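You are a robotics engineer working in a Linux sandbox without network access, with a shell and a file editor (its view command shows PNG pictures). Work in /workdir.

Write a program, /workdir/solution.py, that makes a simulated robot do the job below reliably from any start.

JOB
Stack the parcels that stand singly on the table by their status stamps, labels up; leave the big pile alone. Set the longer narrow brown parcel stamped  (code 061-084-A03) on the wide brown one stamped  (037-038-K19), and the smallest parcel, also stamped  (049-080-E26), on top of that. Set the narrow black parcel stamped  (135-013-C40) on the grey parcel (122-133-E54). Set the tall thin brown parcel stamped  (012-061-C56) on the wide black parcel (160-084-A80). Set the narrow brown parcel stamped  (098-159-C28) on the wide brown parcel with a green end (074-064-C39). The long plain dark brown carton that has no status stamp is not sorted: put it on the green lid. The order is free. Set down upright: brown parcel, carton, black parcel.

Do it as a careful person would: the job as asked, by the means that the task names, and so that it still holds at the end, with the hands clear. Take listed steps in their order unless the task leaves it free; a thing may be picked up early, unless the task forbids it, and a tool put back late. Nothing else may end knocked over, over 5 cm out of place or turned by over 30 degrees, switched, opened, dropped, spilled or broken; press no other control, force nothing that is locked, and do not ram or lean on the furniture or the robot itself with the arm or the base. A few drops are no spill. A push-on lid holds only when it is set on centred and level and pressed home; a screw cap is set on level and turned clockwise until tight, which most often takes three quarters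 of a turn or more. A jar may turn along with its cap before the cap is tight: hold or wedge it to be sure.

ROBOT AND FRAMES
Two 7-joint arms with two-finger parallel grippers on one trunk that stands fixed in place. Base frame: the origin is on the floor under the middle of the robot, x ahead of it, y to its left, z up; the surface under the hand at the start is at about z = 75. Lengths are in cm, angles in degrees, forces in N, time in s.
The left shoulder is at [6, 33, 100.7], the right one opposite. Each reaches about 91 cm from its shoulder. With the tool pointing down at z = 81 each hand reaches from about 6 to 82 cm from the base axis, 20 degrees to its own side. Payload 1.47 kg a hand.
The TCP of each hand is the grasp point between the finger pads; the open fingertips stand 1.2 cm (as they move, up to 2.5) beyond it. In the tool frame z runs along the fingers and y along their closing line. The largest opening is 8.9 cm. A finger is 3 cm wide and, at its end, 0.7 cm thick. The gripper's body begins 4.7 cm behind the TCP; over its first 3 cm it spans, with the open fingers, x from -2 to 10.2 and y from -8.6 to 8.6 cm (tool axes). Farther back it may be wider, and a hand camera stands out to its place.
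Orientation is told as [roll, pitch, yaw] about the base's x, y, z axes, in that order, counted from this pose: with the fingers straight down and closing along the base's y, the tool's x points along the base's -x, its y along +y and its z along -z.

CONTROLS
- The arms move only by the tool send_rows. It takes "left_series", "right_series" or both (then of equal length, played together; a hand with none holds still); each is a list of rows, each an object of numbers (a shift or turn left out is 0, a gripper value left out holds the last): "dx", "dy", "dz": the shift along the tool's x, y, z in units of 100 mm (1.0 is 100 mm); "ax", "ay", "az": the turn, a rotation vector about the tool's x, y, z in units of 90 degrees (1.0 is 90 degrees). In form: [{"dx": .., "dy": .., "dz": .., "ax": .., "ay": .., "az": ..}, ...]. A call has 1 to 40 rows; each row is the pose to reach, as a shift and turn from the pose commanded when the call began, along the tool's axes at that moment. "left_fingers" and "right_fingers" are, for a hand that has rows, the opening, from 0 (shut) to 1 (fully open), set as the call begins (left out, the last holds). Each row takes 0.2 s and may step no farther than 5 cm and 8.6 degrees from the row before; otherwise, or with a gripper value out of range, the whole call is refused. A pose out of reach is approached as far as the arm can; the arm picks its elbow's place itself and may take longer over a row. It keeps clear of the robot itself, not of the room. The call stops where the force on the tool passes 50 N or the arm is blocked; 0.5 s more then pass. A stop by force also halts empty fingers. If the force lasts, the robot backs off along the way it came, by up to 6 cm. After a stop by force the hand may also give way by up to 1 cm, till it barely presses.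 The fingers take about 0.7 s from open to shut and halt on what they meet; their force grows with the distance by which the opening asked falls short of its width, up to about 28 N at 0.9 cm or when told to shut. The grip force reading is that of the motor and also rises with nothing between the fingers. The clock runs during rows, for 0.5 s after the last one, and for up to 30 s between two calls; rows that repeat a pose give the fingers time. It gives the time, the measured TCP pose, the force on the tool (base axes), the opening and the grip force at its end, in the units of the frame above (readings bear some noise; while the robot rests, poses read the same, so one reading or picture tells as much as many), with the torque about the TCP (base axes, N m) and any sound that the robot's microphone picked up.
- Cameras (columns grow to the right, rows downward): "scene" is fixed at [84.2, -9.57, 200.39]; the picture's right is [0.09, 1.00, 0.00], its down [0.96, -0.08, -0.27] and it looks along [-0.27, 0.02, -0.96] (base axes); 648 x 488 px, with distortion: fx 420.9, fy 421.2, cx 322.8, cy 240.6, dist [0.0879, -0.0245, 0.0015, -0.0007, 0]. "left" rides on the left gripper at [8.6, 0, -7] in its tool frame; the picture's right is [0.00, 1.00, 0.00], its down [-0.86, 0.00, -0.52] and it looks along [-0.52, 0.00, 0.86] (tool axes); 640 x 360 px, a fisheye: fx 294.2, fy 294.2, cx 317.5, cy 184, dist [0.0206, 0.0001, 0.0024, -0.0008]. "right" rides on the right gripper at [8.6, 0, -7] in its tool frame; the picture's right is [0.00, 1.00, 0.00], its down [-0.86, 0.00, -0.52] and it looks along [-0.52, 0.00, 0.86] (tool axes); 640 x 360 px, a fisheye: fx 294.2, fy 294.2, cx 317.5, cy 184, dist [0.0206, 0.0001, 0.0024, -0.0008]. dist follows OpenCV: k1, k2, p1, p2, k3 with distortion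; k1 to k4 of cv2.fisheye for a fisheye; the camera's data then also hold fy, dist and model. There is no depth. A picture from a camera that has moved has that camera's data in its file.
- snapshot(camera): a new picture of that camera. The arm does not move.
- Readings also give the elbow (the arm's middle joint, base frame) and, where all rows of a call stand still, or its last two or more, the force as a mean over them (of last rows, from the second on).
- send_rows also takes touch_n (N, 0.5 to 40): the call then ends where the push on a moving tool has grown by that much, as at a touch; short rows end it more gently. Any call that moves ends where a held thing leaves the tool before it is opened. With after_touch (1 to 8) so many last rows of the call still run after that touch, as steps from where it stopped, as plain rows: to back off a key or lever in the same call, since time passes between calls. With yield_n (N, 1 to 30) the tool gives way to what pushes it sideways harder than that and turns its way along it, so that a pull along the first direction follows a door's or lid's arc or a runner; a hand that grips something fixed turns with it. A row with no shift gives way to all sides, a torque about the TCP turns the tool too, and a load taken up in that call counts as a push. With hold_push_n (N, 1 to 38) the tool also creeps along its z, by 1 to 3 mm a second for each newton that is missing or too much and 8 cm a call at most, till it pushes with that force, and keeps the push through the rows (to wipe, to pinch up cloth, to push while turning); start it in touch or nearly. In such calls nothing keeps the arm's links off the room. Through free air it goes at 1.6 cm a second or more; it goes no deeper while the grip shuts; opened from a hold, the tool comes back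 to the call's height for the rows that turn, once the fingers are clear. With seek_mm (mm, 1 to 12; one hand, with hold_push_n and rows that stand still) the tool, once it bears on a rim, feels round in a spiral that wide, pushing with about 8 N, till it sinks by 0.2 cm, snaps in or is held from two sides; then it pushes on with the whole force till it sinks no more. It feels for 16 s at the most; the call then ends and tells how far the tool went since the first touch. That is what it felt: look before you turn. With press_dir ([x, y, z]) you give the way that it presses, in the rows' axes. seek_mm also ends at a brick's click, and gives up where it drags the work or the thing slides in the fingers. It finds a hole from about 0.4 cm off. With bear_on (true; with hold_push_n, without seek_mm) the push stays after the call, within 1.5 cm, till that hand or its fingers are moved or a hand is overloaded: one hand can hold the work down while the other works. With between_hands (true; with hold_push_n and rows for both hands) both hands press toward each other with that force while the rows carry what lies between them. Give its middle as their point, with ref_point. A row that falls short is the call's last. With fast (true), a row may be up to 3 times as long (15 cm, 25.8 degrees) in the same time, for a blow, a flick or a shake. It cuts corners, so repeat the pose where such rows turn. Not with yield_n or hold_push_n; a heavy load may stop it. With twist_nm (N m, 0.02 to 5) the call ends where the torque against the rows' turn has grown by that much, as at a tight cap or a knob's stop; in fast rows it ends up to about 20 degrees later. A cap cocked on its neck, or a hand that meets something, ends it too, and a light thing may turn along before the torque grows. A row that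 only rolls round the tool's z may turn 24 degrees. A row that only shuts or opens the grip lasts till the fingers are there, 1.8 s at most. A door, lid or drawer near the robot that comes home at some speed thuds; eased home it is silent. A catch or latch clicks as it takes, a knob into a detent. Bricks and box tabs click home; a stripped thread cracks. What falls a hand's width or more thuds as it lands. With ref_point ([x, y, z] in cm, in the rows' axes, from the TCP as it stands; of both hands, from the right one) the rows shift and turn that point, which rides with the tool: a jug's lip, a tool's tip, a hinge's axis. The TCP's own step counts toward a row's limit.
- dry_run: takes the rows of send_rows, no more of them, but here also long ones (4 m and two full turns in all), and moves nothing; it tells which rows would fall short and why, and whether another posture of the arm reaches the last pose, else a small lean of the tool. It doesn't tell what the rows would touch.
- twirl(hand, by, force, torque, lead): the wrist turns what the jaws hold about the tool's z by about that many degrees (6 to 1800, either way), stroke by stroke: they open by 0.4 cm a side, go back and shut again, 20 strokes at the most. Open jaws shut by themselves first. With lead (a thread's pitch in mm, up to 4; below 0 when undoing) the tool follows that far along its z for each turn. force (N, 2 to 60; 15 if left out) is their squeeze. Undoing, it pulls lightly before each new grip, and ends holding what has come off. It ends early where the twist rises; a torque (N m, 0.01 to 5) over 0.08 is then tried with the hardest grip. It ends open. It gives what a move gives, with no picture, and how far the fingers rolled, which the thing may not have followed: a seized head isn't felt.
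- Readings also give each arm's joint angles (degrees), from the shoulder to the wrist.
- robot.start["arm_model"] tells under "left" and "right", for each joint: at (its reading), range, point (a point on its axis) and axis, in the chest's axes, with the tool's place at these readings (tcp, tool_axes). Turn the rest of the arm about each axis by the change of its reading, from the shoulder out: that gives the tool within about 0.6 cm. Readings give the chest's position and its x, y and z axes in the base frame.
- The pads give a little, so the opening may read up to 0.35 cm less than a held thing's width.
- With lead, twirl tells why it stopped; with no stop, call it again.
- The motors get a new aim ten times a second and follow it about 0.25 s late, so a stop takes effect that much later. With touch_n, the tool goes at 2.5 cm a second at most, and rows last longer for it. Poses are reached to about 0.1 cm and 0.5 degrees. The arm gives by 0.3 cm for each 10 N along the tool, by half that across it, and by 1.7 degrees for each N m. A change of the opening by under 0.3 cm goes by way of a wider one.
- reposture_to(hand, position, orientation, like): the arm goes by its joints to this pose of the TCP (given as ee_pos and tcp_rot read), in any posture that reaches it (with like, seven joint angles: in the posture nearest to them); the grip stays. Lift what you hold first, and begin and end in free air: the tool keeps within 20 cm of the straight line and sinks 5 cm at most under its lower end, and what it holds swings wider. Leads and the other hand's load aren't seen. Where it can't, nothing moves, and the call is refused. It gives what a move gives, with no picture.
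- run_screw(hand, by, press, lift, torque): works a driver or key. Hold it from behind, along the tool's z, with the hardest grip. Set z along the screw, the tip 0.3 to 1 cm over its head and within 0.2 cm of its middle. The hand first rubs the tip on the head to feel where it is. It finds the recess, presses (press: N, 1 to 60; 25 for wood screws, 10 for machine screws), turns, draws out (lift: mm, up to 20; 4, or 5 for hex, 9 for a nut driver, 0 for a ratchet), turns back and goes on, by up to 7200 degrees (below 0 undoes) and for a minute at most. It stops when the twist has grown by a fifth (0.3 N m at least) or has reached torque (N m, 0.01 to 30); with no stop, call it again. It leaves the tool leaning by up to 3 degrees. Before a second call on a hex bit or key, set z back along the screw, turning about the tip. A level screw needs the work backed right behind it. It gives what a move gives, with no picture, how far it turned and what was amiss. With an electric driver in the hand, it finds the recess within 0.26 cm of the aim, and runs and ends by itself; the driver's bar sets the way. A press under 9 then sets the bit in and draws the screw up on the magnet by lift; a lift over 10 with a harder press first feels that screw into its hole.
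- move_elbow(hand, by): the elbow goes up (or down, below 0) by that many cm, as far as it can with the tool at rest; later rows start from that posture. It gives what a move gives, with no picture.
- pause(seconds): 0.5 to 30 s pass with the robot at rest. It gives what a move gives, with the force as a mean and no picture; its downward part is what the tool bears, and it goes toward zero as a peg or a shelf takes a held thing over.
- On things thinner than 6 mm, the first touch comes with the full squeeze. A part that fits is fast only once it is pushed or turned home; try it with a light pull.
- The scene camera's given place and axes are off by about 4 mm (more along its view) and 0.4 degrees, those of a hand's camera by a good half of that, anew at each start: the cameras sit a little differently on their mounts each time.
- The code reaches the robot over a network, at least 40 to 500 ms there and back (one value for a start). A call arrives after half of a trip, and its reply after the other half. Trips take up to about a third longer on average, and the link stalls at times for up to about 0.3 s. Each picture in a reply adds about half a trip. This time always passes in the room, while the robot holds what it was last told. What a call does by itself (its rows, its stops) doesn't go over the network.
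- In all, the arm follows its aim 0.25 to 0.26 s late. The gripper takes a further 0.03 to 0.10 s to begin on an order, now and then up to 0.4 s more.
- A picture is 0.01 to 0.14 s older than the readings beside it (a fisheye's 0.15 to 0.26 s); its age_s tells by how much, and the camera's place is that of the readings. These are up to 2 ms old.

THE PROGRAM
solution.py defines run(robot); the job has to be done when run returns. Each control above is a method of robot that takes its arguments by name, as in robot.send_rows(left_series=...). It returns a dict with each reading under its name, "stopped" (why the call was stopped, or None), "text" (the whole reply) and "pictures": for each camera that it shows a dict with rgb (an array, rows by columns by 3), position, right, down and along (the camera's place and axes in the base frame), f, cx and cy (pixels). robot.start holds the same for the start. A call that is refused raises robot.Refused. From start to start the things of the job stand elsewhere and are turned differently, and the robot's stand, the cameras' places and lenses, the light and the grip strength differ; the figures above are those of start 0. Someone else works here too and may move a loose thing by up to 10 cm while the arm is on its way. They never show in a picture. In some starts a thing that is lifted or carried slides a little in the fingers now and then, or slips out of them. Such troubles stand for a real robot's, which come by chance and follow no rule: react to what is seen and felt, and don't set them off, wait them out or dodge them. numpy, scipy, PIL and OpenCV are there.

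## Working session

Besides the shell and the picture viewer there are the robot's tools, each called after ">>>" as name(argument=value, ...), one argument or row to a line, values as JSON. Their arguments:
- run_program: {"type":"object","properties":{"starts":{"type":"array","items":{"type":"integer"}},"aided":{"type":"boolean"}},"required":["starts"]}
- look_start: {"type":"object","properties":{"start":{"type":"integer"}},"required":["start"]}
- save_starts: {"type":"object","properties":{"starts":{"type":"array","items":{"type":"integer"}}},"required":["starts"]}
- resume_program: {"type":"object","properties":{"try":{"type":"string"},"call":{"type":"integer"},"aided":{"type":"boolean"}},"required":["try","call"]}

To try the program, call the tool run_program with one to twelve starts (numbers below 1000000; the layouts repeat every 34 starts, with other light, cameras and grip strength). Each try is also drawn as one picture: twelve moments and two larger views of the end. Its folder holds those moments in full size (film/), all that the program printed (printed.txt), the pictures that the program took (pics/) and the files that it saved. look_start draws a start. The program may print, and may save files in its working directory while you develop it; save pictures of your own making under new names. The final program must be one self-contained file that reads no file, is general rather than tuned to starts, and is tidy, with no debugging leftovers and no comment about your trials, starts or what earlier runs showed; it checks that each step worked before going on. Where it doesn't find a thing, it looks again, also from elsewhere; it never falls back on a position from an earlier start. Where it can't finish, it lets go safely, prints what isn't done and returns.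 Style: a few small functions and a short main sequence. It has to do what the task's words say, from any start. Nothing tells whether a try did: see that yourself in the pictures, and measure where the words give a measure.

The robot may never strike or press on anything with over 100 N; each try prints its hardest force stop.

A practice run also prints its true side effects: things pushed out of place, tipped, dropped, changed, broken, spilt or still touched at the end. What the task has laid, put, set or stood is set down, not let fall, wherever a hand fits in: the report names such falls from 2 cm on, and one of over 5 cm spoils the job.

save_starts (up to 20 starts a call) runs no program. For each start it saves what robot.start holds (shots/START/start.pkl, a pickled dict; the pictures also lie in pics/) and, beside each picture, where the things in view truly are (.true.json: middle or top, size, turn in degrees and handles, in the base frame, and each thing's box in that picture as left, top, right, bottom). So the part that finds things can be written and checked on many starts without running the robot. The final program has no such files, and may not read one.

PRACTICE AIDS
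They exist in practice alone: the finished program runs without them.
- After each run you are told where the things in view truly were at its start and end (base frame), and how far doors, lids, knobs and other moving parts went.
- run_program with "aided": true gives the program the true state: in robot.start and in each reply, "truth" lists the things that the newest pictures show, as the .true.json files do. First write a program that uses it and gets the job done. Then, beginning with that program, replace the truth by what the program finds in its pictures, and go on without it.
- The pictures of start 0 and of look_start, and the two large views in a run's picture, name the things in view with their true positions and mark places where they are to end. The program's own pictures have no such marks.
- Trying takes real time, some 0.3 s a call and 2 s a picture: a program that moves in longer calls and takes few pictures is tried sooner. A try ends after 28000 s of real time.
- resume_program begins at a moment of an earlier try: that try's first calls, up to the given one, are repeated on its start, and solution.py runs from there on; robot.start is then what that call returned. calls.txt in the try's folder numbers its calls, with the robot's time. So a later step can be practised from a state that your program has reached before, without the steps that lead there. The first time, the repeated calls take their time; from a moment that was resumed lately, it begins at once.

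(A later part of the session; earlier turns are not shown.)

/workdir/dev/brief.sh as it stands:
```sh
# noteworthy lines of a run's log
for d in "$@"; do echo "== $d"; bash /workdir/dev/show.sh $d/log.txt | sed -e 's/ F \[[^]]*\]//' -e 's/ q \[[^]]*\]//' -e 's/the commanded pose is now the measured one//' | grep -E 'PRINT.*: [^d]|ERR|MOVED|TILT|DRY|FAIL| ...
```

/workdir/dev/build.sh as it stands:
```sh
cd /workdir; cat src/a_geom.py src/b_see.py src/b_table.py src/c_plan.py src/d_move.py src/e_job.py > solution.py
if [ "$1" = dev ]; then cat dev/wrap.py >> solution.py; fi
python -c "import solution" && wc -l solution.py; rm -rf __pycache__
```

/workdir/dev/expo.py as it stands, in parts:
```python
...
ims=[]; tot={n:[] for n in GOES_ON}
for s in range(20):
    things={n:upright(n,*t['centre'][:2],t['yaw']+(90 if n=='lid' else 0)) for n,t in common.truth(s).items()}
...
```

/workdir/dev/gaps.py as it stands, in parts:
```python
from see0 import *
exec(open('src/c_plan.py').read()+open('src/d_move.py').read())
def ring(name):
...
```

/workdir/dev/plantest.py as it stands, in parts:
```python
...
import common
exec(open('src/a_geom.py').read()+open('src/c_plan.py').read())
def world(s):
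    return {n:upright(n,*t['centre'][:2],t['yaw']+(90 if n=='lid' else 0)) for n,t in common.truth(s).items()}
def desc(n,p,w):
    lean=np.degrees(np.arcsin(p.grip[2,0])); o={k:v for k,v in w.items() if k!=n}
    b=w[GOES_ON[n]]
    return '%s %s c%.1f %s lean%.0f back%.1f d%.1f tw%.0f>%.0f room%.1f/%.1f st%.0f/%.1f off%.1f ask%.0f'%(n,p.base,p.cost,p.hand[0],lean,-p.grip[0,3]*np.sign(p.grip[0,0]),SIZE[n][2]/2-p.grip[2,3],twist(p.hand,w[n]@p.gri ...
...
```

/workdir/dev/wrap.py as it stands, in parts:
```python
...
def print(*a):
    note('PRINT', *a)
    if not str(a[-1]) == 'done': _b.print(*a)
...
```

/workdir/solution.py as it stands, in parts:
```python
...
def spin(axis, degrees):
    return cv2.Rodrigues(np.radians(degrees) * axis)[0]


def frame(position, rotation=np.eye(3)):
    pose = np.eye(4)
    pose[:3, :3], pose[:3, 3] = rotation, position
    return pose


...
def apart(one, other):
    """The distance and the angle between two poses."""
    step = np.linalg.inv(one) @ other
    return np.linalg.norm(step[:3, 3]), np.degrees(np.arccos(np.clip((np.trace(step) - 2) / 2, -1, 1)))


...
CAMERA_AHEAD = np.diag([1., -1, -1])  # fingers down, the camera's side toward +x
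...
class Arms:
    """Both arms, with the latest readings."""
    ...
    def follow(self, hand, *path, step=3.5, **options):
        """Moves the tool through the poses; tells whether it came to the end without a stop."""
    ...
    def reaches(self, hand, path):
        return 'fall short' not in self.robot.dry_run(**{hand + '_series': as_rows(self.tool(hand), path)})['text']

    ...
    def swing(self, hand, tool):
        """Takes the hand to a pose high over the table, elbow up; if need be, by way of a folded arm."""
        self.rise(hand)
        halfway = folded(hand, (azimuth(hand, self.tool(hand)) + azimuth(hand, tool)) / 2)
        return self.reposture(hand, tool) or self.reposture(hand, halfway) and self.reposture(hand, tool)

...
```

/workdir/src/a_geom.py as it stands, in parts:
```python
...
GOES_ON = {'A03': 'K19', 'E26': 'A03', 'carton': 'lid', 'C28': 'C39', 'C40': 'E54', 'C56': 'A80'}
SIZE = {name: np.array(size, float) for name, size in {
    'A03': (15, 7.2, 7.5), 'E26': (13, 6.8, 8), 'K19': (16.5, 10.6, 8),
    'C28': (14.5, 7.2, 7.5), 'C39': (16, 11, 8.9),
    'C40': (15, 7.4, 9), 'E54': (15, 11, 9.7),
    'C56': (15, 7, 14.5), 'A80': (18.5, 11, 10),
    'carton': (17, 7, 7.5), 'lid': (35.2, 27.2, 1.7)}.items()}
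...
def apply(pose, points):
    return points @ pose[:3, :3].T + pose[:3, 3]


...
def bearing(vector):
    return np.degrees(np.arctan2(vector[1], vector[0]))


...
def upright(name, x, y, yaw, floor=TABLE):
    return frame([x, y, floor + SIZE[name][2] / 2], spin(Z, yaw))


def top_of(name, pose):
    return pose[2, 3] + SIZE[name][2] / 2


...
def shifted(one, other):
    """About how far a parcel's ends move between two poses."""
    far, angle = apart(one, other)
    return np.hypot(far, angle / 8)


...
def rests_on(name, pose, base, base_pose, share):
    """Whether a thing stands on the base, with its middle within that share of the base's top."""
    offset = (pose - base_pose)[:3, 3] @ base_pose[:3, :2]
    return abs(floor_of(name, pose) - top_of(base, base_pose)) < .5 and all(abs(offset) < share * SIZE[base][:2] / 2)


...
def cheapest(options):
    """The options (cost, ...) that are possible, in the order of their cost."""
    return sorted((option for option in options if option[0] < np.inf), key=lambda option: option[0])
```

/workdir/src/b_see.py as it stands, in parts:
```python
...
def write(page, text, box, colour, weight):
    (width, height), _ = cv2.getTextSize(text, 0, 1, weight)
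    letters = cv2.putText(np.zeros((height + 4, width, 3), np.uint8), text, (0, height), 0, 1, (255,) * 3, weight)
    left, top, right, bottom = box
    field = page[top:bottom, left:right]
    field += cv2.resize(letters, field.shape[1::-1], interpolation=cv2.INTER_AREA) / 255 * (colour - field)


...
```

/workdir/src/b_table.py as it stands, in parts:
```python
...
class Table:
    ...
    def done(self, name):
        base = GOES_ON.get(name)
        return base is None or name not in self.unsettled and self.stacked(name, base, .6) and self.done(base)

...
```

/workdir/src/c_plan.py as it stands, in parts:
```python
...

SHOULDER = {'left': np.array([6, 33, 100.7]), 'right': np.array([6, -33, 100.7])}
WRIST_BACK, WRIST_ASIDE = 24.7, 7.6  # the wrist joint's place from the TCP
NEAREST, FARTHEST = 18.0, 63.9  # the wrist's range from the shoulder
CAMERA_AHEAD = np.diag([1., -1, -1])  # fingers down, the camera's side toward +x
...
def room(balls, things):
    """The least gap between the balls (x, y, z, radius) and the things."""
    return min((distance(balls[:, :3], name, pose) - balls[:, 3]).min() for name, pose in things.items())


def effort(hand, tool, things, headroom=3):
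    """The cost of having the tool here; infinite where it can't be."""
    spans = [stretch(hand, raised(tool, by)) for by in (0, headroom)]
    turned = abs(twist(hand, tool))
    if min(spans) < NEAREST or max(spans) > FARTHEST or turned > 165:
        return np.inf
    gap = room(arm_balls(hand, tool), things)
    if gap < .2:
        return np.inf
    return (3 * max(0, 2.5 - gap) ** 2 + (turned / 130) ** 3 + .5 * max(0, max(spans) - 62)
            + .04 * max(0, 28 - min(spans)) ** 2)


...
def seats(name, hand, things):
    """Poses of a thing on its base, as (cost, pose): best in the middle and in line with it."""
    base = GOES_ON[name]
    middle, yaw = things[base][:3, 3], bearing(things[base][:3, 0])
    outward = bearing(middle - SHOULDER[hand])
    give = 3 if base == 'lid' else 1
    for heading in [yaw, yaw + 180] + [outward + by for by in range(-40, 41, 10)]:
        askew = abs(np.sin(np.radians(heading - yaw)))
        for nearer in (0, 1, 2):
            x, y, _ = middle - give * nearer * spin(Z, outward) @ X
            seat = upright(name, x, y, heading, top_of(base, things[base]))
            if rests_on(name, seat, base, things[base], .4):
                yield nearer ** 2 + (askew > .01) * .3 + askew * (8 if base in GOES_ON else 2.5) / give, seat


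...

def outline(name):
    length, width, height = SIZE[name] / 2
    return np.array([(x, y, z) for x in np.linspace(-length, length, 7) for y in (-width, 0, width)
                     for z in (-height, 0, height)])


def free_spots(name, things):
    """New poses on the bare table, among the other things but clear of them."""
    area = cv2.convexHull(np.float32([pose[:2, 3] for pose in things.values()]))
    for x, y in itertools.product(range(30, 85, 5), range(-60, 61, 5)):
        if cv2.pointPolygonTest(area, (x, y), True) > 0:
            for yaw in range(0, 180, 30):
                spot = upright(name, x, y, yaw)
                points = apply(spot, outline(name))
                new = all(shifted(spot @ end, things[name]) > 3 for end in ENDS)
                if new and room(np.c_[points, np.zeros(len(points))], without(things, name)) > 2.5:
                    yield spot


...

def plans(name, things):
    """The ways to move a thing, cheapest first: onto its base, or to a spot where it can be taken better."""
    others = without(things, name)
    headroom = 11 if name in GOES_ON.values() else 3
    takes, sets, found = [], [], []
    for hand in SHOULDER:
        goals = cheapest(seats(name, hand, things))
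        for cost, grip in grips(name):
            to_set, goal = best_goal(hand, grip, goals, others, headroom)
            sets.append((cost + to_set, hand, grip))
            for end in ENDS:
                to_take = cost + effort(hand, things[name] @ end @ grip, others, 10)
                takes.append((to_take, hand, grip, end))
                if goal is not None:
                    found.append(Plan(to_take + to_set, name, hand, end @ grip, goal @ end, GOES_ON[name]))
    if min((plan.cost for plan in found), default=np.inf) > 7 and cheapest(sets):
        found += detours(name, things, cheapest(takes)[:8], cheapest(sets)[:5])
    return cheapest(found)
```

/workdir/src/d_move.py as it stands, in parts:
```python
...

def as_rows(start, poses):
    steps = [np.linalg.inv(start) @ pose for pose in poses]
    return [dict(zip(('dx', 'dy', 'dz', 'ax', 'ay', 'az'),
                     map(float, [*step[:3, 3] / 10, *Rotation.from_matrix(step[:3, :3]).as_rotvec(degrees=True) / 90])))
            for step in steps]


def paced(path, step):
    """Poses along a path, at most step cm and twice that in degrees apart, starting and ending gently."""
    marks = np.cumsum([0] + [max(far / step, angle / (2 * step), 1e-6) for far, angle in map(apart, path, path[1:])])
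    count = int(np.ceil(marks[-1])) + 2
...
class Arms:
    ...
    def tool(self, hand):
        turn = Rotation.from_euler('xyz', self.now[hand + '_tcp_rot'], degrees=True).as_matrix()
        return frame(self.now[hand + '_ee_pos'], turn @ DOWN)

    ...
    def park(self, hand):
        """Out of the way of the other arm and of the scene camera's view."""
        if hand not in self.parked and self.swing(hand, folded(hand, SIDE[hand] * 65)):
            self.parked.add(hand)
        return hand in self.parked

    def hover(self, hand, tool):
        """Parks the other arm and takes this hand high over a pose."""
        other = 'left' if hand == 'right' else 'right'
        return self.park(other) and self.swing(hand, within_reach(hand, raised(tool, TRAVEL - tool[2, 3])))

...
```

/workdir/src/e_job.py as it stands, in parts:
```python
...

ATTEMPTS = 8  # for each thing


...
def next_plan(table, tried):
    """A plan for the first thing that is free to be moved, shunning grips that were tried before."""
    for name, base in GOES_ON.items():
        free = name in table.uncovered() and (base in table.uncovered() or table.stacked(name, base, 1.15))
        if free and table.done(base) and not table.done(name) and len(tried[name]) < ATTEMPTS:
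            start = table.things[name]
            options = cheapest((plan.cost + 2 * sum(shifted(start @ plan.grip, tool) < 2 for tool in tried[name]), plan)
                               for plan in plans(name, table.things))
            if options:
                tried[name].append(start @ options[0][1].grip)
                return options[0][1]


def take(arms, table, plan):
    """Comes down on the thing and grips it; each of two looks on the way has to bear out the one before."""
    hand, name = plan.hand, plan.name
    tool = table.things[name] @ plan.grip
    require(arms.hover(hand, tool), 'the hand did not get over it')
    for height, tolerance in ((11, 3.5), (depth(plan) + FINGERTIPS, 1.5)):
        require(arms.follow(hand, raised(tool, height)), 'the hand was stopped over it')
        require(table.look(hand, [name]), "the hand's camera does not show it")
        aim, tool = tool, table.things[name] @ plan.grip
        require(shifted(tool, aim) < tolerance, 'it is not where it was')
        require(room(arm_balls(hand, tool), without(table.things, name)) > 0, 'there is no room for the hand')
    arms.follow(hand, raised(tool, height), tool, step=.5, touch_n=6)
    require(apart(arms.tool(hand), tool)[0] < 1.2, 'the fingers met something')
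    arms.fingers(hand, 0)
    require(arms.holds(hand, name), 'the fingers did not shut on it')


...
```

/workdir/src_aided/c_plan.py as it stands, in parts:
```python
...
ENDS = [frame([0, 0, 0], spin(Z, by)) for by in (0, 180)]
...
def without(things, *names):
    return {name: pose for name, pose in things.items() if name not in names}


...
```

```bash
cd /workdir; export OMP_NUM_THREADS=1; cat dev/show.sh | cut -c1-300; python - <<'E'
import glob,re,collections,numpy as np
early=[]
for d in sorted(glob.glob('runs/*/log.txt')):
    if d<'runs/010': continue
    L=open(d).read().split('\n'); plan=None
    for i,l in enumerate(L):
        if l.startswith('PLAN'): plan=l
        m=re.match(r'follow t\d+ (\w) \[(.*?)\] err (\S+) (\S+) F .* gap (\S+) q \[(.*?)\] ?(.*)',l)
        if m and 'push' in m.group(7) and 6<float(m.group(5))<8.4: early.append((round((float(m.group(3))-2.5)*4)/4,d[5:-8],plan.split()[1]))
print(len(early),sorted(collections.Counter(e[0] for e in early).items()))
print([e for e in early if e[0]>1.3])
E
python - <<'E'
import sys; sys.path.insert(0,'/workdir/dev')
from plantest import *
out=[]
for s in range(27):
    w=world(s)
    for n in GOES_ON:
      for k in range(3):
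        p=plans(n,w)[0]
        for t in (w[n]@p.grip,p.goal@p.grip):
            back=t[:3,3]-WRIST_BACK*t[:3,2]
            out.append((round(np.linalg.norm(back-SHOULDER[p.hand]*[1,-1,1])),round(np.hypot(*back[:2])),s,n))
        w[n]=p.goal
        if p.base: break
print(sorted(out)[:10]); print(sorted(out,key=lambda o:o[1])[:10])
E
```

```text
sed -e 's/stopped in row \([0-9]*\).*as much as was asked.*got/TOUCH \1/' -e 's/ \[\]$//' -e "s/'name.*'centre'//" -e "s/'size': [^]]*], //" -e 's/ elb [0-9.]*//' $1 | grep -v '   like' | cut -c1-260
0 []
[]
[(16, 40, 25, 'carton'), (19, 30, 0, 'C40'), (21, 36, 3, 'E26'), (22, 18, 2, 'E26'), (23, 31, 8, 'E26'), (25, 25, 17, 'E26'), (26, 28, 26, 'E26'), (26, 37, 0, 'C28'), (27, 23, 11, 'E26'), (27, 41, 15, 'E26')]
[(29, 15, 18, 'E26'), (22, 18, 2, 'E26'), (30, 22, 4, 'E26'), (27, 23, 11, 'E26'), (30, 23, 21, 'E26'), (42, 24, 24, 'C40'), (25, 25, 17, 'E26'), (41, 26, 6, 'C56'), (42, 27, 9, 'E26'), (40, 28, 25, 'C56')]
```

```bash
cd /workdir; export OMP_NUM_THREADS=1; python - <<'E'
import glob,re,collections,numpy as np
early=[]
for d in sorted(glob.glob('runs/*/log.txt')):
    if d<'runs/010': continue
    L=open(d).read().split('\n'); plan=None
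    for i,l in enumerate(L):
        if l.startswith('PLAN'): plan=l
        m=re.match(r'follow t\d+ (\w) \[(.*?)\] err (\S+) (\S+) F .*? gap (\S+) q \[(.*?)\] ?(.*)',l)
        if m and 'as much as was asked' in m.group(7) and 6<float(m.group(5))<8.4: early.append((round((float(m.group(3))-2.5)*4)/4,d[5:-8],plan.split()[1]))
print(len(early),sorted(collections.Counter(e[0] for e in early).items()))
print([e for e in early if e[0]>1.6])
E
grep -m1 'stopped in row' runs/016_start138/log.txt | cut -c120-420
```

```text
566 [(-0.25, 3), (0.0, 323), (0.25, 175), (0.5, 20), (0.75, 19), (1.0, 9), (1.25, 3), (1.5, 2), (2.0, 3), (2.25, 1), (3.0, 1), (3.5, 2), (4.5, 3), (4.75, 2)]
[(3.0, '010_start50', 'A03'), (4.75, '010_start51', 'C40'), (4.5, '011_start72', 'C40'), (3.5, '012_start83', 'E26'), (4.75, '012_start83', 'C40'), (2.25, '012_start85', 'C40'), (2.0, '013_start85', 'carton'), (2.0, '014_start103', 'carton'), (4.5, '016_start141', 'C56'), (2.0, '016_start148', 'E26'), (3.5, '017_start150', 'A03'), (4.5, '018_start154', 'C40')]
row 8 (right hand): the force on the tool changed by as much as was asked; the commanded pose now lies on the row's line, as far along as the tool got []
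```

```bash
cd /workdir; export OMP_NUM_THREADS=1; python - <<'E'
def edit(path, pairs):
    s=open(path).read()
    for old,new in pairs:
        assert s.count(old)==1,(path,old,s.count(old))
        s=s.replace(old,new)
    open(path,'w').write(s)
s=open('src/c_plan.py').read()
i=s.index('def outline(name):'); j=s.index('def free_spots')
s=s[:i]+s[j:]
open('src/c_plan.py','w').write(s)
edit('src/c_plan.py',[
("SHOULDER = {'left': np.array([6, 33, 100.7]), 'right': np.array([6, -33, 100.7])}\n",
 "SHOULDER = {'left': np.array([6, 33, 100.7]), 'right': np.array([6, -33, 100.7])}\nOTHER = {'left': 'right', 'right': 'left'}\n"),
("def effort(hand, tool, things, headroom=3):\n",'''def outline(name):
    length, width, height = SIZE[name] / 2
    return np.array([(x, y, z) for x in np.linspace(-length, length, 7) for y in (-width, 0, width)
                     for z in (-height, 0, height)])


def room_around(name, pose, things):
    """The least gap between a thing at this pose and the other things."""
    points = apply(pose, outline(name))
    return room(np.c_[points, np.zeros(len(points))], without(things, name))


def effort(hand, tool, things, headroom):
'''),
("""    if min(spans) < NEAREST or max(spans) > FARTHEST or turned > 165:
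""","""    from_other_arm = np.linalg.norm(tool[:3, 3] - WRIST_BACK * tool[:3, 2] - SHOULDER[OTHER[hand]])
    if min(spans) < NEAREST or max(spans) > FARTHEST or turned > 165 or from_other_arm < 20:
"""),
("""            + .04 * max(0, 28 - min(spans)) ** 2)
""","""            + .04 * max(0, 28 - min(spans)) ** 2 + .1 * max(0, 25 - from_other_arm) ** 2)
"""),
('''    """Poses of a thing on its base, as (cost, pose): best in the middle and in line with it."""
''','''    """Poses of a thing on its base, as (cost, pose): best in the middle, in line with it and clear of the rest."""
'''),
("""        for nearer in (0, 1, 2):
""","""        for nearer in (-2, -1, 0, 1, 2):
"""),
("""            if rests_on(name, seat, base, things[base], .4):
                yield nearer ** 2 + (askew > .01) * .3 + askew * (8 if base in GOES_ON else 2.5) / give, seat
""","""            gap = room_around(name, seat, without(things, base))
            if gap > 1 and rests_on(name, seat, base, things[base], .4):
                crooked = (askew > .01) * .3 + askew * (8 if base in GOES_ON else 2.5) / give
                yield nearer ** 2 + crooked + 3 * max(0, 2.5 - gap) ** 2, seat
"""),
("""                points = apply(spot, outline(name))
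                new = all(shifted(spot @ end, things[name]) > 3 for end in ENDS)
                if new and room(np.c_[points, np.zeros(len(points))], without(things, name)) > 2.5:
""","""                new = all(shifted(spot @ end, things[name]) > 3 for end in ENDS)
                if new and room_around(name, spot, things) > 2.5:
"""),
('''def plans(name, things):
    """The ways to move a thing, cheapest first: onto its base, or to a spot where it can be taken better."""
''','''def distrust(hand, tool, failed):
    """The cost of a grip for being like those, (hand, tool), that have failed."""
    return sum(4 / (1 + (shifted(tool, earlier) / 4) ** 2) for used, earlier in failed if used == hand)


def plans(name, things, failed):
    """The ways to move a thing, cheapest first: onto its base, or to a spot where it can be taken better."""
'''),
("""                to_take = cost + effort(hand, things[name] @ end @ grip, others, 10)
""","""                tool = things[name] @ end @ grip
                to_take = cost + effort(hand, tool, others, 10) + distrust(hand, tool, failed)
"""),
])
edit('src/d_move.py',[
("""def as_rows(start, poses):
    steps = [np.linalg.inv(start) @ pose for pose in poses]
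    return [dict(zip(('dx', 'dy', 'dz', 'ax', 'ay', 'az'),
                     map(float, [*step[:3, 3] / 10, *Rotation.from_matrix(step[:3, :3]).as_rotvec(degrees=True) / 90])))
            for step in steps]
""","""def as_rows(start, poses):
    \"\"\"The poses as rows for the robot; their turns run on without a jump past half a turn.\"\"\"
    rows, turn = [], np.zeros(3)
    for step in np.linalg.inv(start) @ poses:
        short = Rotation.from_matrix(step[:3, :3]).as_rotvec(degrees=True)
        long = short * (1 - 360 / max(np.linalg.norm(short), 1))
        turn = long if np.linalg.norm(short) > 90 and short @ turn < 0 else short
        rows.append(dict(zip(('dx', 'dy', 'dz', 'ax', 'ay', 'az'), map(float, [*step[:3, 3] / 10, *turn / 90]))))
    return rows
"""),
("""        other = 'left' if hand == 'right' else 'right'
        return self.park(other) and""","""        return self.park(OTHER[hand]) and"""),
])
edit('src/e_job.py',[
("ATTEMPTS = 8  # for each thing\n","ATTEMPTS = 10  # for each thing\n"),
('''    """A plan for the first thing that is free to be moved, shunning grips that were tried before."""
''','''    """A plan for the first thing that is free to be moved; notes its grip as tried."""
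'''),
("""            start = table.things[name]
            options = cheapest((plan.cost + 2 * sum(shifted(start @ plan.grip, tool) < 2 for tool in tried[name]), plan)
                               for plan in plans(name, table.things))
            if options:
                tried[name].append(start @ options[0][1].grip)
                return options[0][1]
""","""            for plan in plans(name, table.things, tried[name]):
                tried[name].append((plan.hand, table.things[name] @ plan.grip))
                return plan
"""),
("'the fingers met something'","'the hand did not get down to it'"),
])
edit('src/c_plan.py',[("def distrust(hand, tool, failed):","def distrust(hand, tool, tried):"),("those, (hand, tool), that have failed.","those, (hand, tool), that were tried before."),("in failed if","in tried if"),("def plans(name, things, failed):","def plans(name, things, tried):"),("distrust(hand, tool, failed)","distrust(hand, tool, tried)")])
E
sed -i 's/plans(n,w)/plans(n,w,[])/; s/range(20)/range(27)/' dev/plantest.py; grep -n 'plans(' dev/stress*.py dev/expo.py
python - <<'E'
import sys; sys.path.insert(0,'/workdir/dev')
from plantest import *
for s in range(27):
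    w=world(s); t=time.time()
    for n in GOES_ON:
      for k in range(3):
        P=plans(n,w,[])
        if not P: print(s,n,'NONE'); b=GOES_ON[n]; w[n]=upright(n,*w[b][:2,3],0,top_of(b,w[b])); break
        p=P[0]; gap=room_around(n,p.goal,without(w,p.base))
        if p.cost>9 or gap<2.3: print(s,desc(n,p,w),'gap %.1f'%gap)
        w[n]=p.goal
        if p.base: break
print(time.time()-t)
E
```

```text
dev/stress.py:8:        P=plans(n,w)
dev/stress.py:17:            p=plans(n,things)[0]; path=carry_path(p,things[n],things); o=without(things,n)
dev/stress2.py:9:        P=plans(n,w); out.append('%.0f%s'%(P[0].cost,'' if P[0].base else 's') if P else '--')
dev/expo.py:13:            p=plans(n,things)[0]; path=carry_path(p,things[n],things); o=without(things,n)
2 A03 None c12.6 l lean0 back-0.0 d1.3 tw47>18 room1.2/4.1 st55/50.7 off33.6 ask79 gap 3.6
5 A03 None c10.6 r lean0 back-1.5 d1.3 tw-26>-39 room1.8/2.6 st60/38.6 off55.0 ask0 gap 4.3
9 A03 None c9.6 r lean-11 back-1.5 d1.3 tw-7>-58 room2.5/3.1 st51/59.8 off25.9 ask-49 gap 6.4
9 carton lid c11.1 r lean40 back3.0 d1.7 tw131>0 room13.6/4.0 st41/63.9 off6.0 ask-35 gap 23.9
10 A03 K19 c9.4 l lean24 back1.5 d1.3 tw59>12 room1.5/4.5 st45/61.2 off1.0 ask-48 gap 7.9
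11 A03 None c15.5 r lean0 back0.0 d1.3 tw-24>74 room2.0/2.7 st55/59.1 off22.7 ask-0 gap 3.0
11 A03 K19 c10.2 r lean52 back4.0 d1.7 tw95>40 room4.2/3.8 st57/62.9 off0.0 ask-39 gap 2.4
11 E26 None c10.5 l lean0 back0.0 d3.4 tw-40>31 room5.2/5.5 st34/37.8 off45.2 ask-51 gap 7.5
13 A03 None c10.9 r lean0 back-0.0 d3.4 tw51>12 room2.8/7.5 st48/49.4 off34.9 ask19 gap 5.8
13 E26 None c10.0 r lean0 back0.0 d3.4 tw74>9 room4.0/2.5 st55/55.8 off28.1 ask49 gap 6.0
23 A03 None c13.6 r lean12 back0.0 d3.4 tw-118>7 room2.3/5.1 st55/57.3 off19.8 ask-68 gap 3.1
23 A03 K19 c9.2 l lean40 back0.0 d1.7 tw72>-49 room2.8/4.0 st61/62.0 off1.0 ask26 gap 1.5
23 carton None c16.9 l lean0 back0.0 d3.4 tw88>-30 room4.9/4.0 st60/59.7 off62.0 ask82 gap 3.5
23 carton lid c13.5 r lean46 back5.0 d1.7 tw113>-3 room8.8/3.0 st30/63.1 off6.0 ask0 gap 16.8
24 A03 K19 c5.0 l lean33 back-0.0 d2.2 tw-42>12 room2.8/3.5 st45/60.0 off0.0 ask85 gap 2.0
25 carton None c12.7 r lean0 back-4.5 d1.3 tw-1>43 room2.6/3.6 st30/50.4 off59.0 ask-66 gap 7.0
26 A03 None c11.0 r lean0 back0.0 d3.4 tw1>-85 room3.1/3.4 st46/46.6 off35.0 ask-86 gap 4.3
7.505421161651611
```

```bash
cd /workdir; export OMP_NUM_THREADS=1; python - <<'E'
p='src/e_job.py'; s=open(p).read()
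old="""            for plan in plans(name, table.things, tried[name]):
                tried[name].append((plan.hand, table.things[name] @ plan.grip))
                return plan
"""
new="""            options = plans(name, table.things, tried[name])
            if options:
                best = options[0]
                tried[name].append((best.hand, table.things[name] @ best.grip))
                return best
"""
assert old in s; open(p,'w').write(s.replace(old,new))
E
cat > dev/synth.py <<'E'
import sys; sys.path.insert(0,'/workdir/dev')
from plantest import *
N=int(sys.argv[3]) if len(sys.argv)>3 else 27
W=[world(s) for s in range(N)]; names=list(SIZE)
P=np.array([[w[n][:2,3] for n in names] for w in W]); glob_=P.mean(1); res=P-glob_[:,None]
def mingap(w): return min(room_around(n,w[n],without(w,'lid')) for n in names if n!='lid')
rng=np.random.default_rng(int(sys.argv[1]))
if sys.argv[1]=='0': print('real min gaps',np.round(sorted(map(mingap,W)),1))
bad=0
for it in range(int(sys.argv[2])):
    g=glob_[rng.integers(N)]; w={}
    for k,n in enumerate(names):
        for _ in range(200):
            p=upright(n,*(g+res[rng.integers(N),k]),rng.uniform(0,360))
            if not w or (room_around(n,p,w)>1.5 and all(room_around(m,w[m],{n:p})>1.5 for m in w)): break
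        w[n]=p
    w0=dict(w); tried={n:[] for n in GOES_ON}; done=set(SIZE)-set(GOES_ON); log=[]
    while True:
        for n,b in GOES_ON.items():
            if n not in done and b in done and len(tried[n])<10:
                O=plans(n,w,tried[n])
                if O: break
        else: break
        p=O[0]; tried[n].append((p.hand,w[n]@p.grip)); w[n]=p.goal; log.append('%s%s%.0f'%(n,'>' if p.base else '~',p.cost))
        if p.base: done.add(n)
    if len(done)<11:
        bad+=1; left=set(SIZE)-done
        print(it,left,[(m,np.round(w0[m][:2,3]).tolist(),round(bearing(w0[m][:3,0]))) for n in left for m in (n,GOES_ON[n])],log,flush=True)
print('bad',bad,'of',it+1)
E
(timeout 570 python dev/synth.py 0 60 > /tmp/s0.txt 2>&1 &  timeout 570 python dev/synth.py 1 60 > /tmp/s1.txt 2>&1; wait); cut -c1-300 /tmp/s0.txt /tmp/s1.txt
```

```text
real min gaps [1.2 1.3 1.6 1.7 1.8 1.8 1.9 1.9 1.9 1.9 1.9 2.2 2.3 2.4 2.4 2.6 2.6 2.6
 2.7 2.7 2.9 2.9 3.1 3.2 3.5 3.6 4.4]
44 {'carton'} [('carton', [39.0, -45.0], -86), ('lid', [102.0, -44.0], 82)] ['A03~15', 'A03>12', 'E26~13', 'E26>7', 'C28>0', 'C40>0', 'C56>0']
bad 1 of 60
bad 0 of 60
```

```bash
cd /workdir; bash dev/build.sh dev
```

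```text
1009 solution.py
```

>>> run_program(
  starts=[23,25,26,181,170,58],
  aided=true,
)

```text
start 23: the program ran to its end; ended at 388 s after 156 calls; force stops 0; side effects: none; picture: runs/022_start23/film.png
truly, at the start (base frame, cm): parcel middle [57.2, -1.1, 78.7], turned 98.0 degrees; parcel middle [81.9, 10.8, 79.0], turned -82.0 degrees; parcel middle [45.9, 23.8, 79.0], turned 112.0 degrees; small carton middle [37.2, -27.3, 78.7], turned -155.0 degrees; storage bin lid middle [101.3, -15.8, 75.8], turned -82.0 degrees; parcel middle [42.0, -9.3, 79.5], turned 0.0 degrees; parcel middle [61.2, -21.8, 79.8], turned -30.0 degrees; parcel middle [42.0, 6.7, 82.2], turned 0.0 degrees; parcel middle [65.0, 13.7, 80.0], turned 0.0 degrees; parcel middle [41.8, 49.1, 78.7], turned -65.0 degrees; parcel middle [72.8, 38.4, 79.4], turned -145.0 degrees
truly, at the end (base frame, cm): parcel middle [82.7, 11.1, 86.7], turned 123.0 degrees; parcel middle [81.9, 10.8, 79.0], turned -82.0 degrees; parcel middle [82.5, 11.5, 94.5], turned 125.0 degrees; small carton middle [95.4, -16.2, 80.4], turned 8.0 degrees; storage bin lid middle [101.3, -15.8, 75.8], turned -82.0 degrees; parcel middle [61.5, -21.4, 89.2], turned -29.0 degrees; parcel middle [61.2, -21.8, 79.8], turned -30.0 degrees; parcel middle [65.0, 13.9, 92.2], turned 0.0 degrees; parcel middle [65.0, 13.7, 80.0], turned 0.0 degrees; parcel middle [72.9, 38.8, 87.6], turned 36.0 degrees; parcel middle [72.8, 38.4, 79.4], turned -145.0 degrees

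start 25: the program ran to its end; ended at 342 s after 146 calls; force stops 0; side effects: none; picture: runs/022_start25/film.png
truly, at the start (base frame, cm): parcel middle [57.0, -13.7, 78.7], turned 0.0 degrees; parcel middle [81.4, 3.1, 79.0], turned 104.0 degrees; parcel middle [42.4, 9.0, 79.0], turned 97.0 degrees; small carton middle [38.4, -33.8, 78.7], turned 177.0 degrees; storage bin lid middle [91.5, -31.3, 75.8], turned -114.0 degrees; parcel middle [40.1, -19.3, 79.5], turned -121.0 degrees; parcel middle [56.4, -30.8, 79.8], turned -92.0 degrees; parcel middle [27.7, -1.1, 82.2], turned 92.0 degrees; parcel middle [63.0, 5.0, 80.0], turned 104.0 degrees; parcel middle [33.9, 28.9, 78.7], turned -6.0 degrees; parcel middle [66.8, 26.0, 79.4], turned 99.0 degrees
truly, at the end (base frame, cm): parcel middle [81.2, 2.9, 86.7], turned -32.0 degrees; parcel middle [81.4, 3.1, 79.0], turned 104.0 degrees; parcel middle [80.9, 2.6, 94.5], turned 148.0 degrees; small carton middle [88.0, -31.5, 80.4], turned 156.0 degrees; storage bin lid middle [91.5, -31.3, 75.8], turned -114.0 degrees; parcel middle [55.9, -31.1, 89.2], turned -92.0 degrees; parcel middle [56.4, -30.8, 79.8], turned -92.0 degrees; parcel middle [62.6, 5.0, 92.2], turned 104.0 degrees; parcel middle [63.0, 5.0, 80.0], turned 104.0 degrees; parcel middle [66.3, 26.1, 87.6], turned -81.0 degrees; parcel middle [66.8, 26.0, 79.4], turned 99.0 degrees
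A03: the hand's camera does not show it

start 26: the program ran to its end; ended at 377 s after 164 calls; force stops 0; side effects: none; picture: runs/022_start26/film.png
truly, at the start (base frame, cm): parcel middle [56.1, -14.6, 78.7], turned -159.0 degrees; parcel middle [88.0, 1.6, 79.0], turned -154.0 degrees; parcel middle [42.2, 17.0, 79.0], turned -120.0 degrees; small carton middle [28.6, -29.9, 78.7], turned -22.0 degrees; storage bin lid middle [80.9, -36.1, 75.8], turned 179.0 degrees; parcel middle [37.0, -17.1, 79.5], turned 0.0 degrees; parcel middle [54.9, -31.5, 79.8], turned -48.0 degrees; parcel middle [34.8, -0.7, 82.2], turned 151.0 degrees; parcel middle [64.7, 8.6, 80.0], turned -75.0 degrees; parcel middle [38.5, 35.3, 78.7], turned 100.0 degrees; parcel middle [62.2, 30.2, 79.4], turned 81.0 degrees
truly, at the end (base frame, cm): parcel middle [87.4, 1.3, 86.7], turned 25.0 degrees; parcel middle [88.0, 1.6, 79.0], turned -154.0 degrees; parcel middle [86.8, 1.0, 94.5], turned -154.0 degrees; small carton middle [80.2, -36.0, 80.4], turned 137.0 degrees; storage bin lid middle [80.9, -36.1, 75.8], turned 179.0 degrees; parcel middle [54.8, -31.3, 89.2], turned -48.0 degrees; parcel middle [54.9, -31.5, 79.8], turned -47.0 degrees; parcel middle [64.5, 8.3, 92.2], turned 105.0 degrees; parcel middle [64.7, 8.6, 80.0], turned -75.0 degrees; parcel middle [61.9, 29.9, 87.6], turned 80.0 degrees; parcel middle [62.2, 30.2, 79.4], turned 81.0 degrees
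C28: it is not where it was

start 181: the program ran to its end; ended at 481 s after 220 calls; force stops 0; side effects: none; picture: runs/022_start181/film.png
truly, at the start (base frame, cm): parcel middle [64.8, -13.3, 78.7], turned 175.0 degrees; parcel middle [88.6, -2.0, 79.0], turned -90.0 degrees; parcel middle [41.6, 11.7, 79.0], turned 109.0 degrees; small carton middle [42.7, -51.5, 78.7], turned 0.0 degrees; storage bin lid middle [93.9, -36.0, 75.8], turned -176.0 degrees; parcel middle [49.8, -24.4, 79.5], turned 0.0 degrees; parcel middle [51.8, -39.4, 79.8], turned 0.0 degrees; parcel middle [34.9, -8.5, 82.2], turned -138.0 degrees; parcel middle [69.6, 1.0, 80.0], turned 0.0 degrees; parcel middle [39.5, 29.6, 78.7], turned -129.0 degrees; parcel middle [68.9, 20.0, 79.4], turned -174.0 degrees
truly, at the end (base frame, cm): parcel middle [89.2, -2.1, 86.7], turned -159.0 degrees; parcel middle [88.6, -2.0, 79.0], turned -90.0 degrees; parcel middle [88.9, -2.8, 94.5], turned 20.0 degrees; small carton middle [90.9, -36.1, 80.4], turned -2.0 degrees; storage bin lid middle [93.9, -36.0, 75.8], turned -176.0 degrees; parcel middle [51.9, -39.9, 89.2], turned 0.0 degrees; parcel middle [51.8, -39.4, 79.8], turned 0.0 degrees; parcel middle [69.5, 0.6, 92.2], turned 0.0 degrees; parcel middle [69.6, 1.0, 80.0], turned 0.0 degrees; parcel middle [68.8, 19.2, 87.6], turned -174.0 degrees; parcel middle [68.9, 20.0, 79.4], turned -174.0 degrees
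E26: it slipped
C56: it slipped
C56: it slipped

start 170: the program ran to its end; ended at 483 s after 224 calls; force stops 0; side effects: none; picture: runs/022_start170/film.png
truly, at the start (base frame, cm): parcel middle [48.6, -14.7, 78.7], turned -170.0 degrees; parcel middle [80.0, -1.5, 79.0], turned -120.0 degrees; parcel middle [35.9, 11.3, 79.0], turned -114.0 degrees; small carton middle [28.3, -36.4, 78.7], turned 17.0 degrees; storage bin lid middle [79.6, -32.7, 75.8], turned 85.0 degrees; parcel middle [29.2, -22.0, 79.5], turned 0.0 degrees; parcel middle [50.4, -44.6, 79.8], turned -133.0 degrees; parcel middle [29.5, -7.8, 82.2], turned -58.0 degrees; parcel middle [52.2, 1.0, 80.0], turned 0.0 degrees; parcel middle [32.2, 34.9, 78.7], turned 80.0 degrees; parcel middle [54.3, 29.6, 79.4], turned 25.0 degrees
truly, at the end (base frame, cm): parcel middle [80.2, -1.5, 86.7], turned -137.0 degrees; parcel middle [80.0, -1.5, 79.0], turned -120.0 degrees; parcel middle [80.2, -1.7, 94.5], turned -138.0 degrees; small carton middle [79.9, -32.9, 80.4], turned -5.0 degrees; storage bin lid middle [79.6, -32.7, 75.8], turned 85.0 degrees; parcel middle [50.6, -44.7, 89.2], turned 46.0 degrees; parcel middle [50.4, -44.6, 79.8], turned -133.0 degrees; parcel middle [52.3, 0.8, 92.2], turned 0.0 degrees; parcel middle [52.2, 1.0, 80.0], turned 0.0 degrees; parcel middle [54.8, 29.9, 87.6], turned 25.0 degrees; parcel middle [54.3, 29.6, 79.4], turned 25.0 degrees; parcel middle [60.1, 67.2, 114.4], turned -97.0 degrees
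A03: the hand's camera does not show it
carton: it slipped
C40: it slipped
C56: it slipped
C56: it slipped

start 58: the program ran to its end; ended at 321 s after 134 calls; force stops 0; side effects: none; picture: runs/022_start58/film.png
truly, at the start (base frame, cm): parcel middle [57.5, -2.5, 78.7], turned -68.0 degrees; parcel middle [82.9, 13.0, 79.0], turned -90.0 degrees; parcel middle [35.1, 33.1, 79.0], turned 134.0 degrees; small carton middle [42.3, -33.3, 78.7], turned -81.0 degrees; storage bin lid middle [92.7, -27.8, 75.8], turned 130.0 degrees; parcel middle [30.4, -5.5, 79.5], turned 173.0 degrees; parcel middle [58.3, -25.5, 79.8], turned -165.0 degrees; parcel middle [30.8, 10.7, 82.2], turned -56.0 degrees; parcel middle [63.9, 16.0, 80.0], turned 0.0 degrees; parcel middle [51.2, 45.8, 78.7], turned -172.0 degrees; parcel middle [70.0, 35.9, 79.4], turned -126.0 degrees
truly, at the end (base frame, cm): parcel middle [82.8, 12.9, 86.7], turned -5.0 degrees; parcel middle [82.9, 13.0, 79.0], turned -90.0 degrees; parcel middle [82.7, 12.7, 94.5], turned 176.0 degrees; small carton middle [89.7, -27.9, 80.4], turned -167.0 degrees; storage bin lid middle [92.7, -27.8, 75.8], turned 130.0 degrees; parcel middle [58.0, -25.4, 89.2], turned -166.0 degrees; parcel middle [58.3, -25.5, 79.8], turned -165.0 degrees; parcel middle [63.8, 15.7, 92.2], turned 0.0 degrees; parcel middle [63.9, 16.0, 80.0], turned 0.0 degrees; parcel middle [70.1, 35.5, 87.6], turned -126.0 degrees; parcel middle [70.0, 35.9, 79.4], turned -126.0 degrees
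E26: it slipped
```

```bash
cd /workdir; bash dev/brief.sh runs/022_* | grep -E '==|DRY|FAIL|Trace' | tr '\n' ' '; bash dev/build.sh; cat >> solution.py <<'E'

def run(robot):
    arms = Arms(robot); arms.park('left')
    pose = lambda x, a: frame([x, -33, 110], spin(Z, a) @ spin(Y, -12) @ CAMERA_AHEAD)
    print(arms.swing('right', pose(40, -150)))
    path = [pose(40 + k / 2, -150 + 11 * k) for k in range(21)]
    print(arms.reaches('right', path), [round(90 * r['az']) for r in as_rows(arms.tool('right'), path)])
    print(arms.follow('right', *path), arms.now['right_joint angles'], apart(arms.tool('right'), path[-1]), arms.now['stopped'])
    print(arms.follow('right', *path[::-1], step=2.5), arms.now['right_joint angles'], apart(arms.tool('right'), path[0]))
E
```

```text
== runs/022_start170 == runs/022_start181 == runs/022_start23 == runs/022_start25 == runs/022_start26 == runs/022_start58 943 solution.py
```

>>> run_program(
  starts=[26],
  aided=true,
)

```text
start 26: the program ran to its end; ended at 28 s after 6 calls; force stops 0; side effects: none; picture: runs/023_start26/film.png
truly, at the start (base frame, cm): parcel middle [56.1, -14.6, 78.7], turned -159.0 degrees; parcel middle [88.0, 1.6, 79.0], turned -154.0 degrees; parcel middle [42.2, 17.0, 79.0], turned -120.0 degrees; small carton middle [28.6, -29.9, 78.7], turned -22.0 degrees; storage bin lid middle [80.9, -36.1, 75.8], turned 179.0 degrees; parcel middle [37.0, -17.1, 79.5], turned 0.0 degrees; parcel middle [54.9, -31.5, 79.8], turned -48.0 degrees; parcel middle [34.8, -0.7, 82.2], turned 151.0 degrees; parcel middle [64.7, 8.6, 80.0], turned -75.0 degrees; parcel middle [38.5, 35.3, 78.7], turned 100.0 degrees; parcel middle [62.2, 30.2, 79.4], turned 81.0 degrees
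truly, at the end (base frame, cm): parcel middle [56.1, -14.6, 78.7], turned -159.0 degrees; parcel middle [88.0, 1.6, 79.0], turned -154.0 degrees; parcel middle [42.2, 17.0, 79.0], turned -120.0 degrees; small carton middle [28.6, -29.9, 78.7], turned -22.0 degrees; storage bin lid middle [80.9, -36.1, 75.8], turned 179.0 degrees; parcel middle [37.0, -17.1, 79.5], turned 0.0 degrees; parcel middle [54.9, -31.5, 79.8], turned -48.0 degrees; parcel middle [34.8, -0.7, 82.2], turned 151.0 degrees; parcel middle [64.7, 8.6, 80.0], turned -75.0 degrees; parcel middle [38.5, 35.3, 78.7], turned 100.0 degrees; parcel middle [62.2, 30.2, 79.4], turned 81.0 degrees
True
True [0, -11, -21, -32, -43, -54, -64, -75, -86, -97, -107, -118, -129, -140, -150, -161, -172, -183, -194, -204, -215]
True [34.7, -13.0, -35.8, 107.9, 3.8, 78.7, -71.3] (np.float64(0.14560219778561614), np.float64(0.0)) None
True [-6.8, -17.4, 8.8, 111.4, -3.1, 96.3, 151.2] (np.float64(0.09643650760992224), np.float64(0.22360677504773452))
```

```bash
cd /workdir; bash dev/build.sh; cp solution.py dev/final_v2.py; md5sum solution.py; grep -c 'def run' solution.py
cat > dev/judge.py <<'E'
"""usage: judge.py 'end line'  (checks stack geometry from the true end poses)"""
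E
```

```text
943 solution.py
8f30208d1b588eec4fada2218bf8de6c  solution.py
1
```

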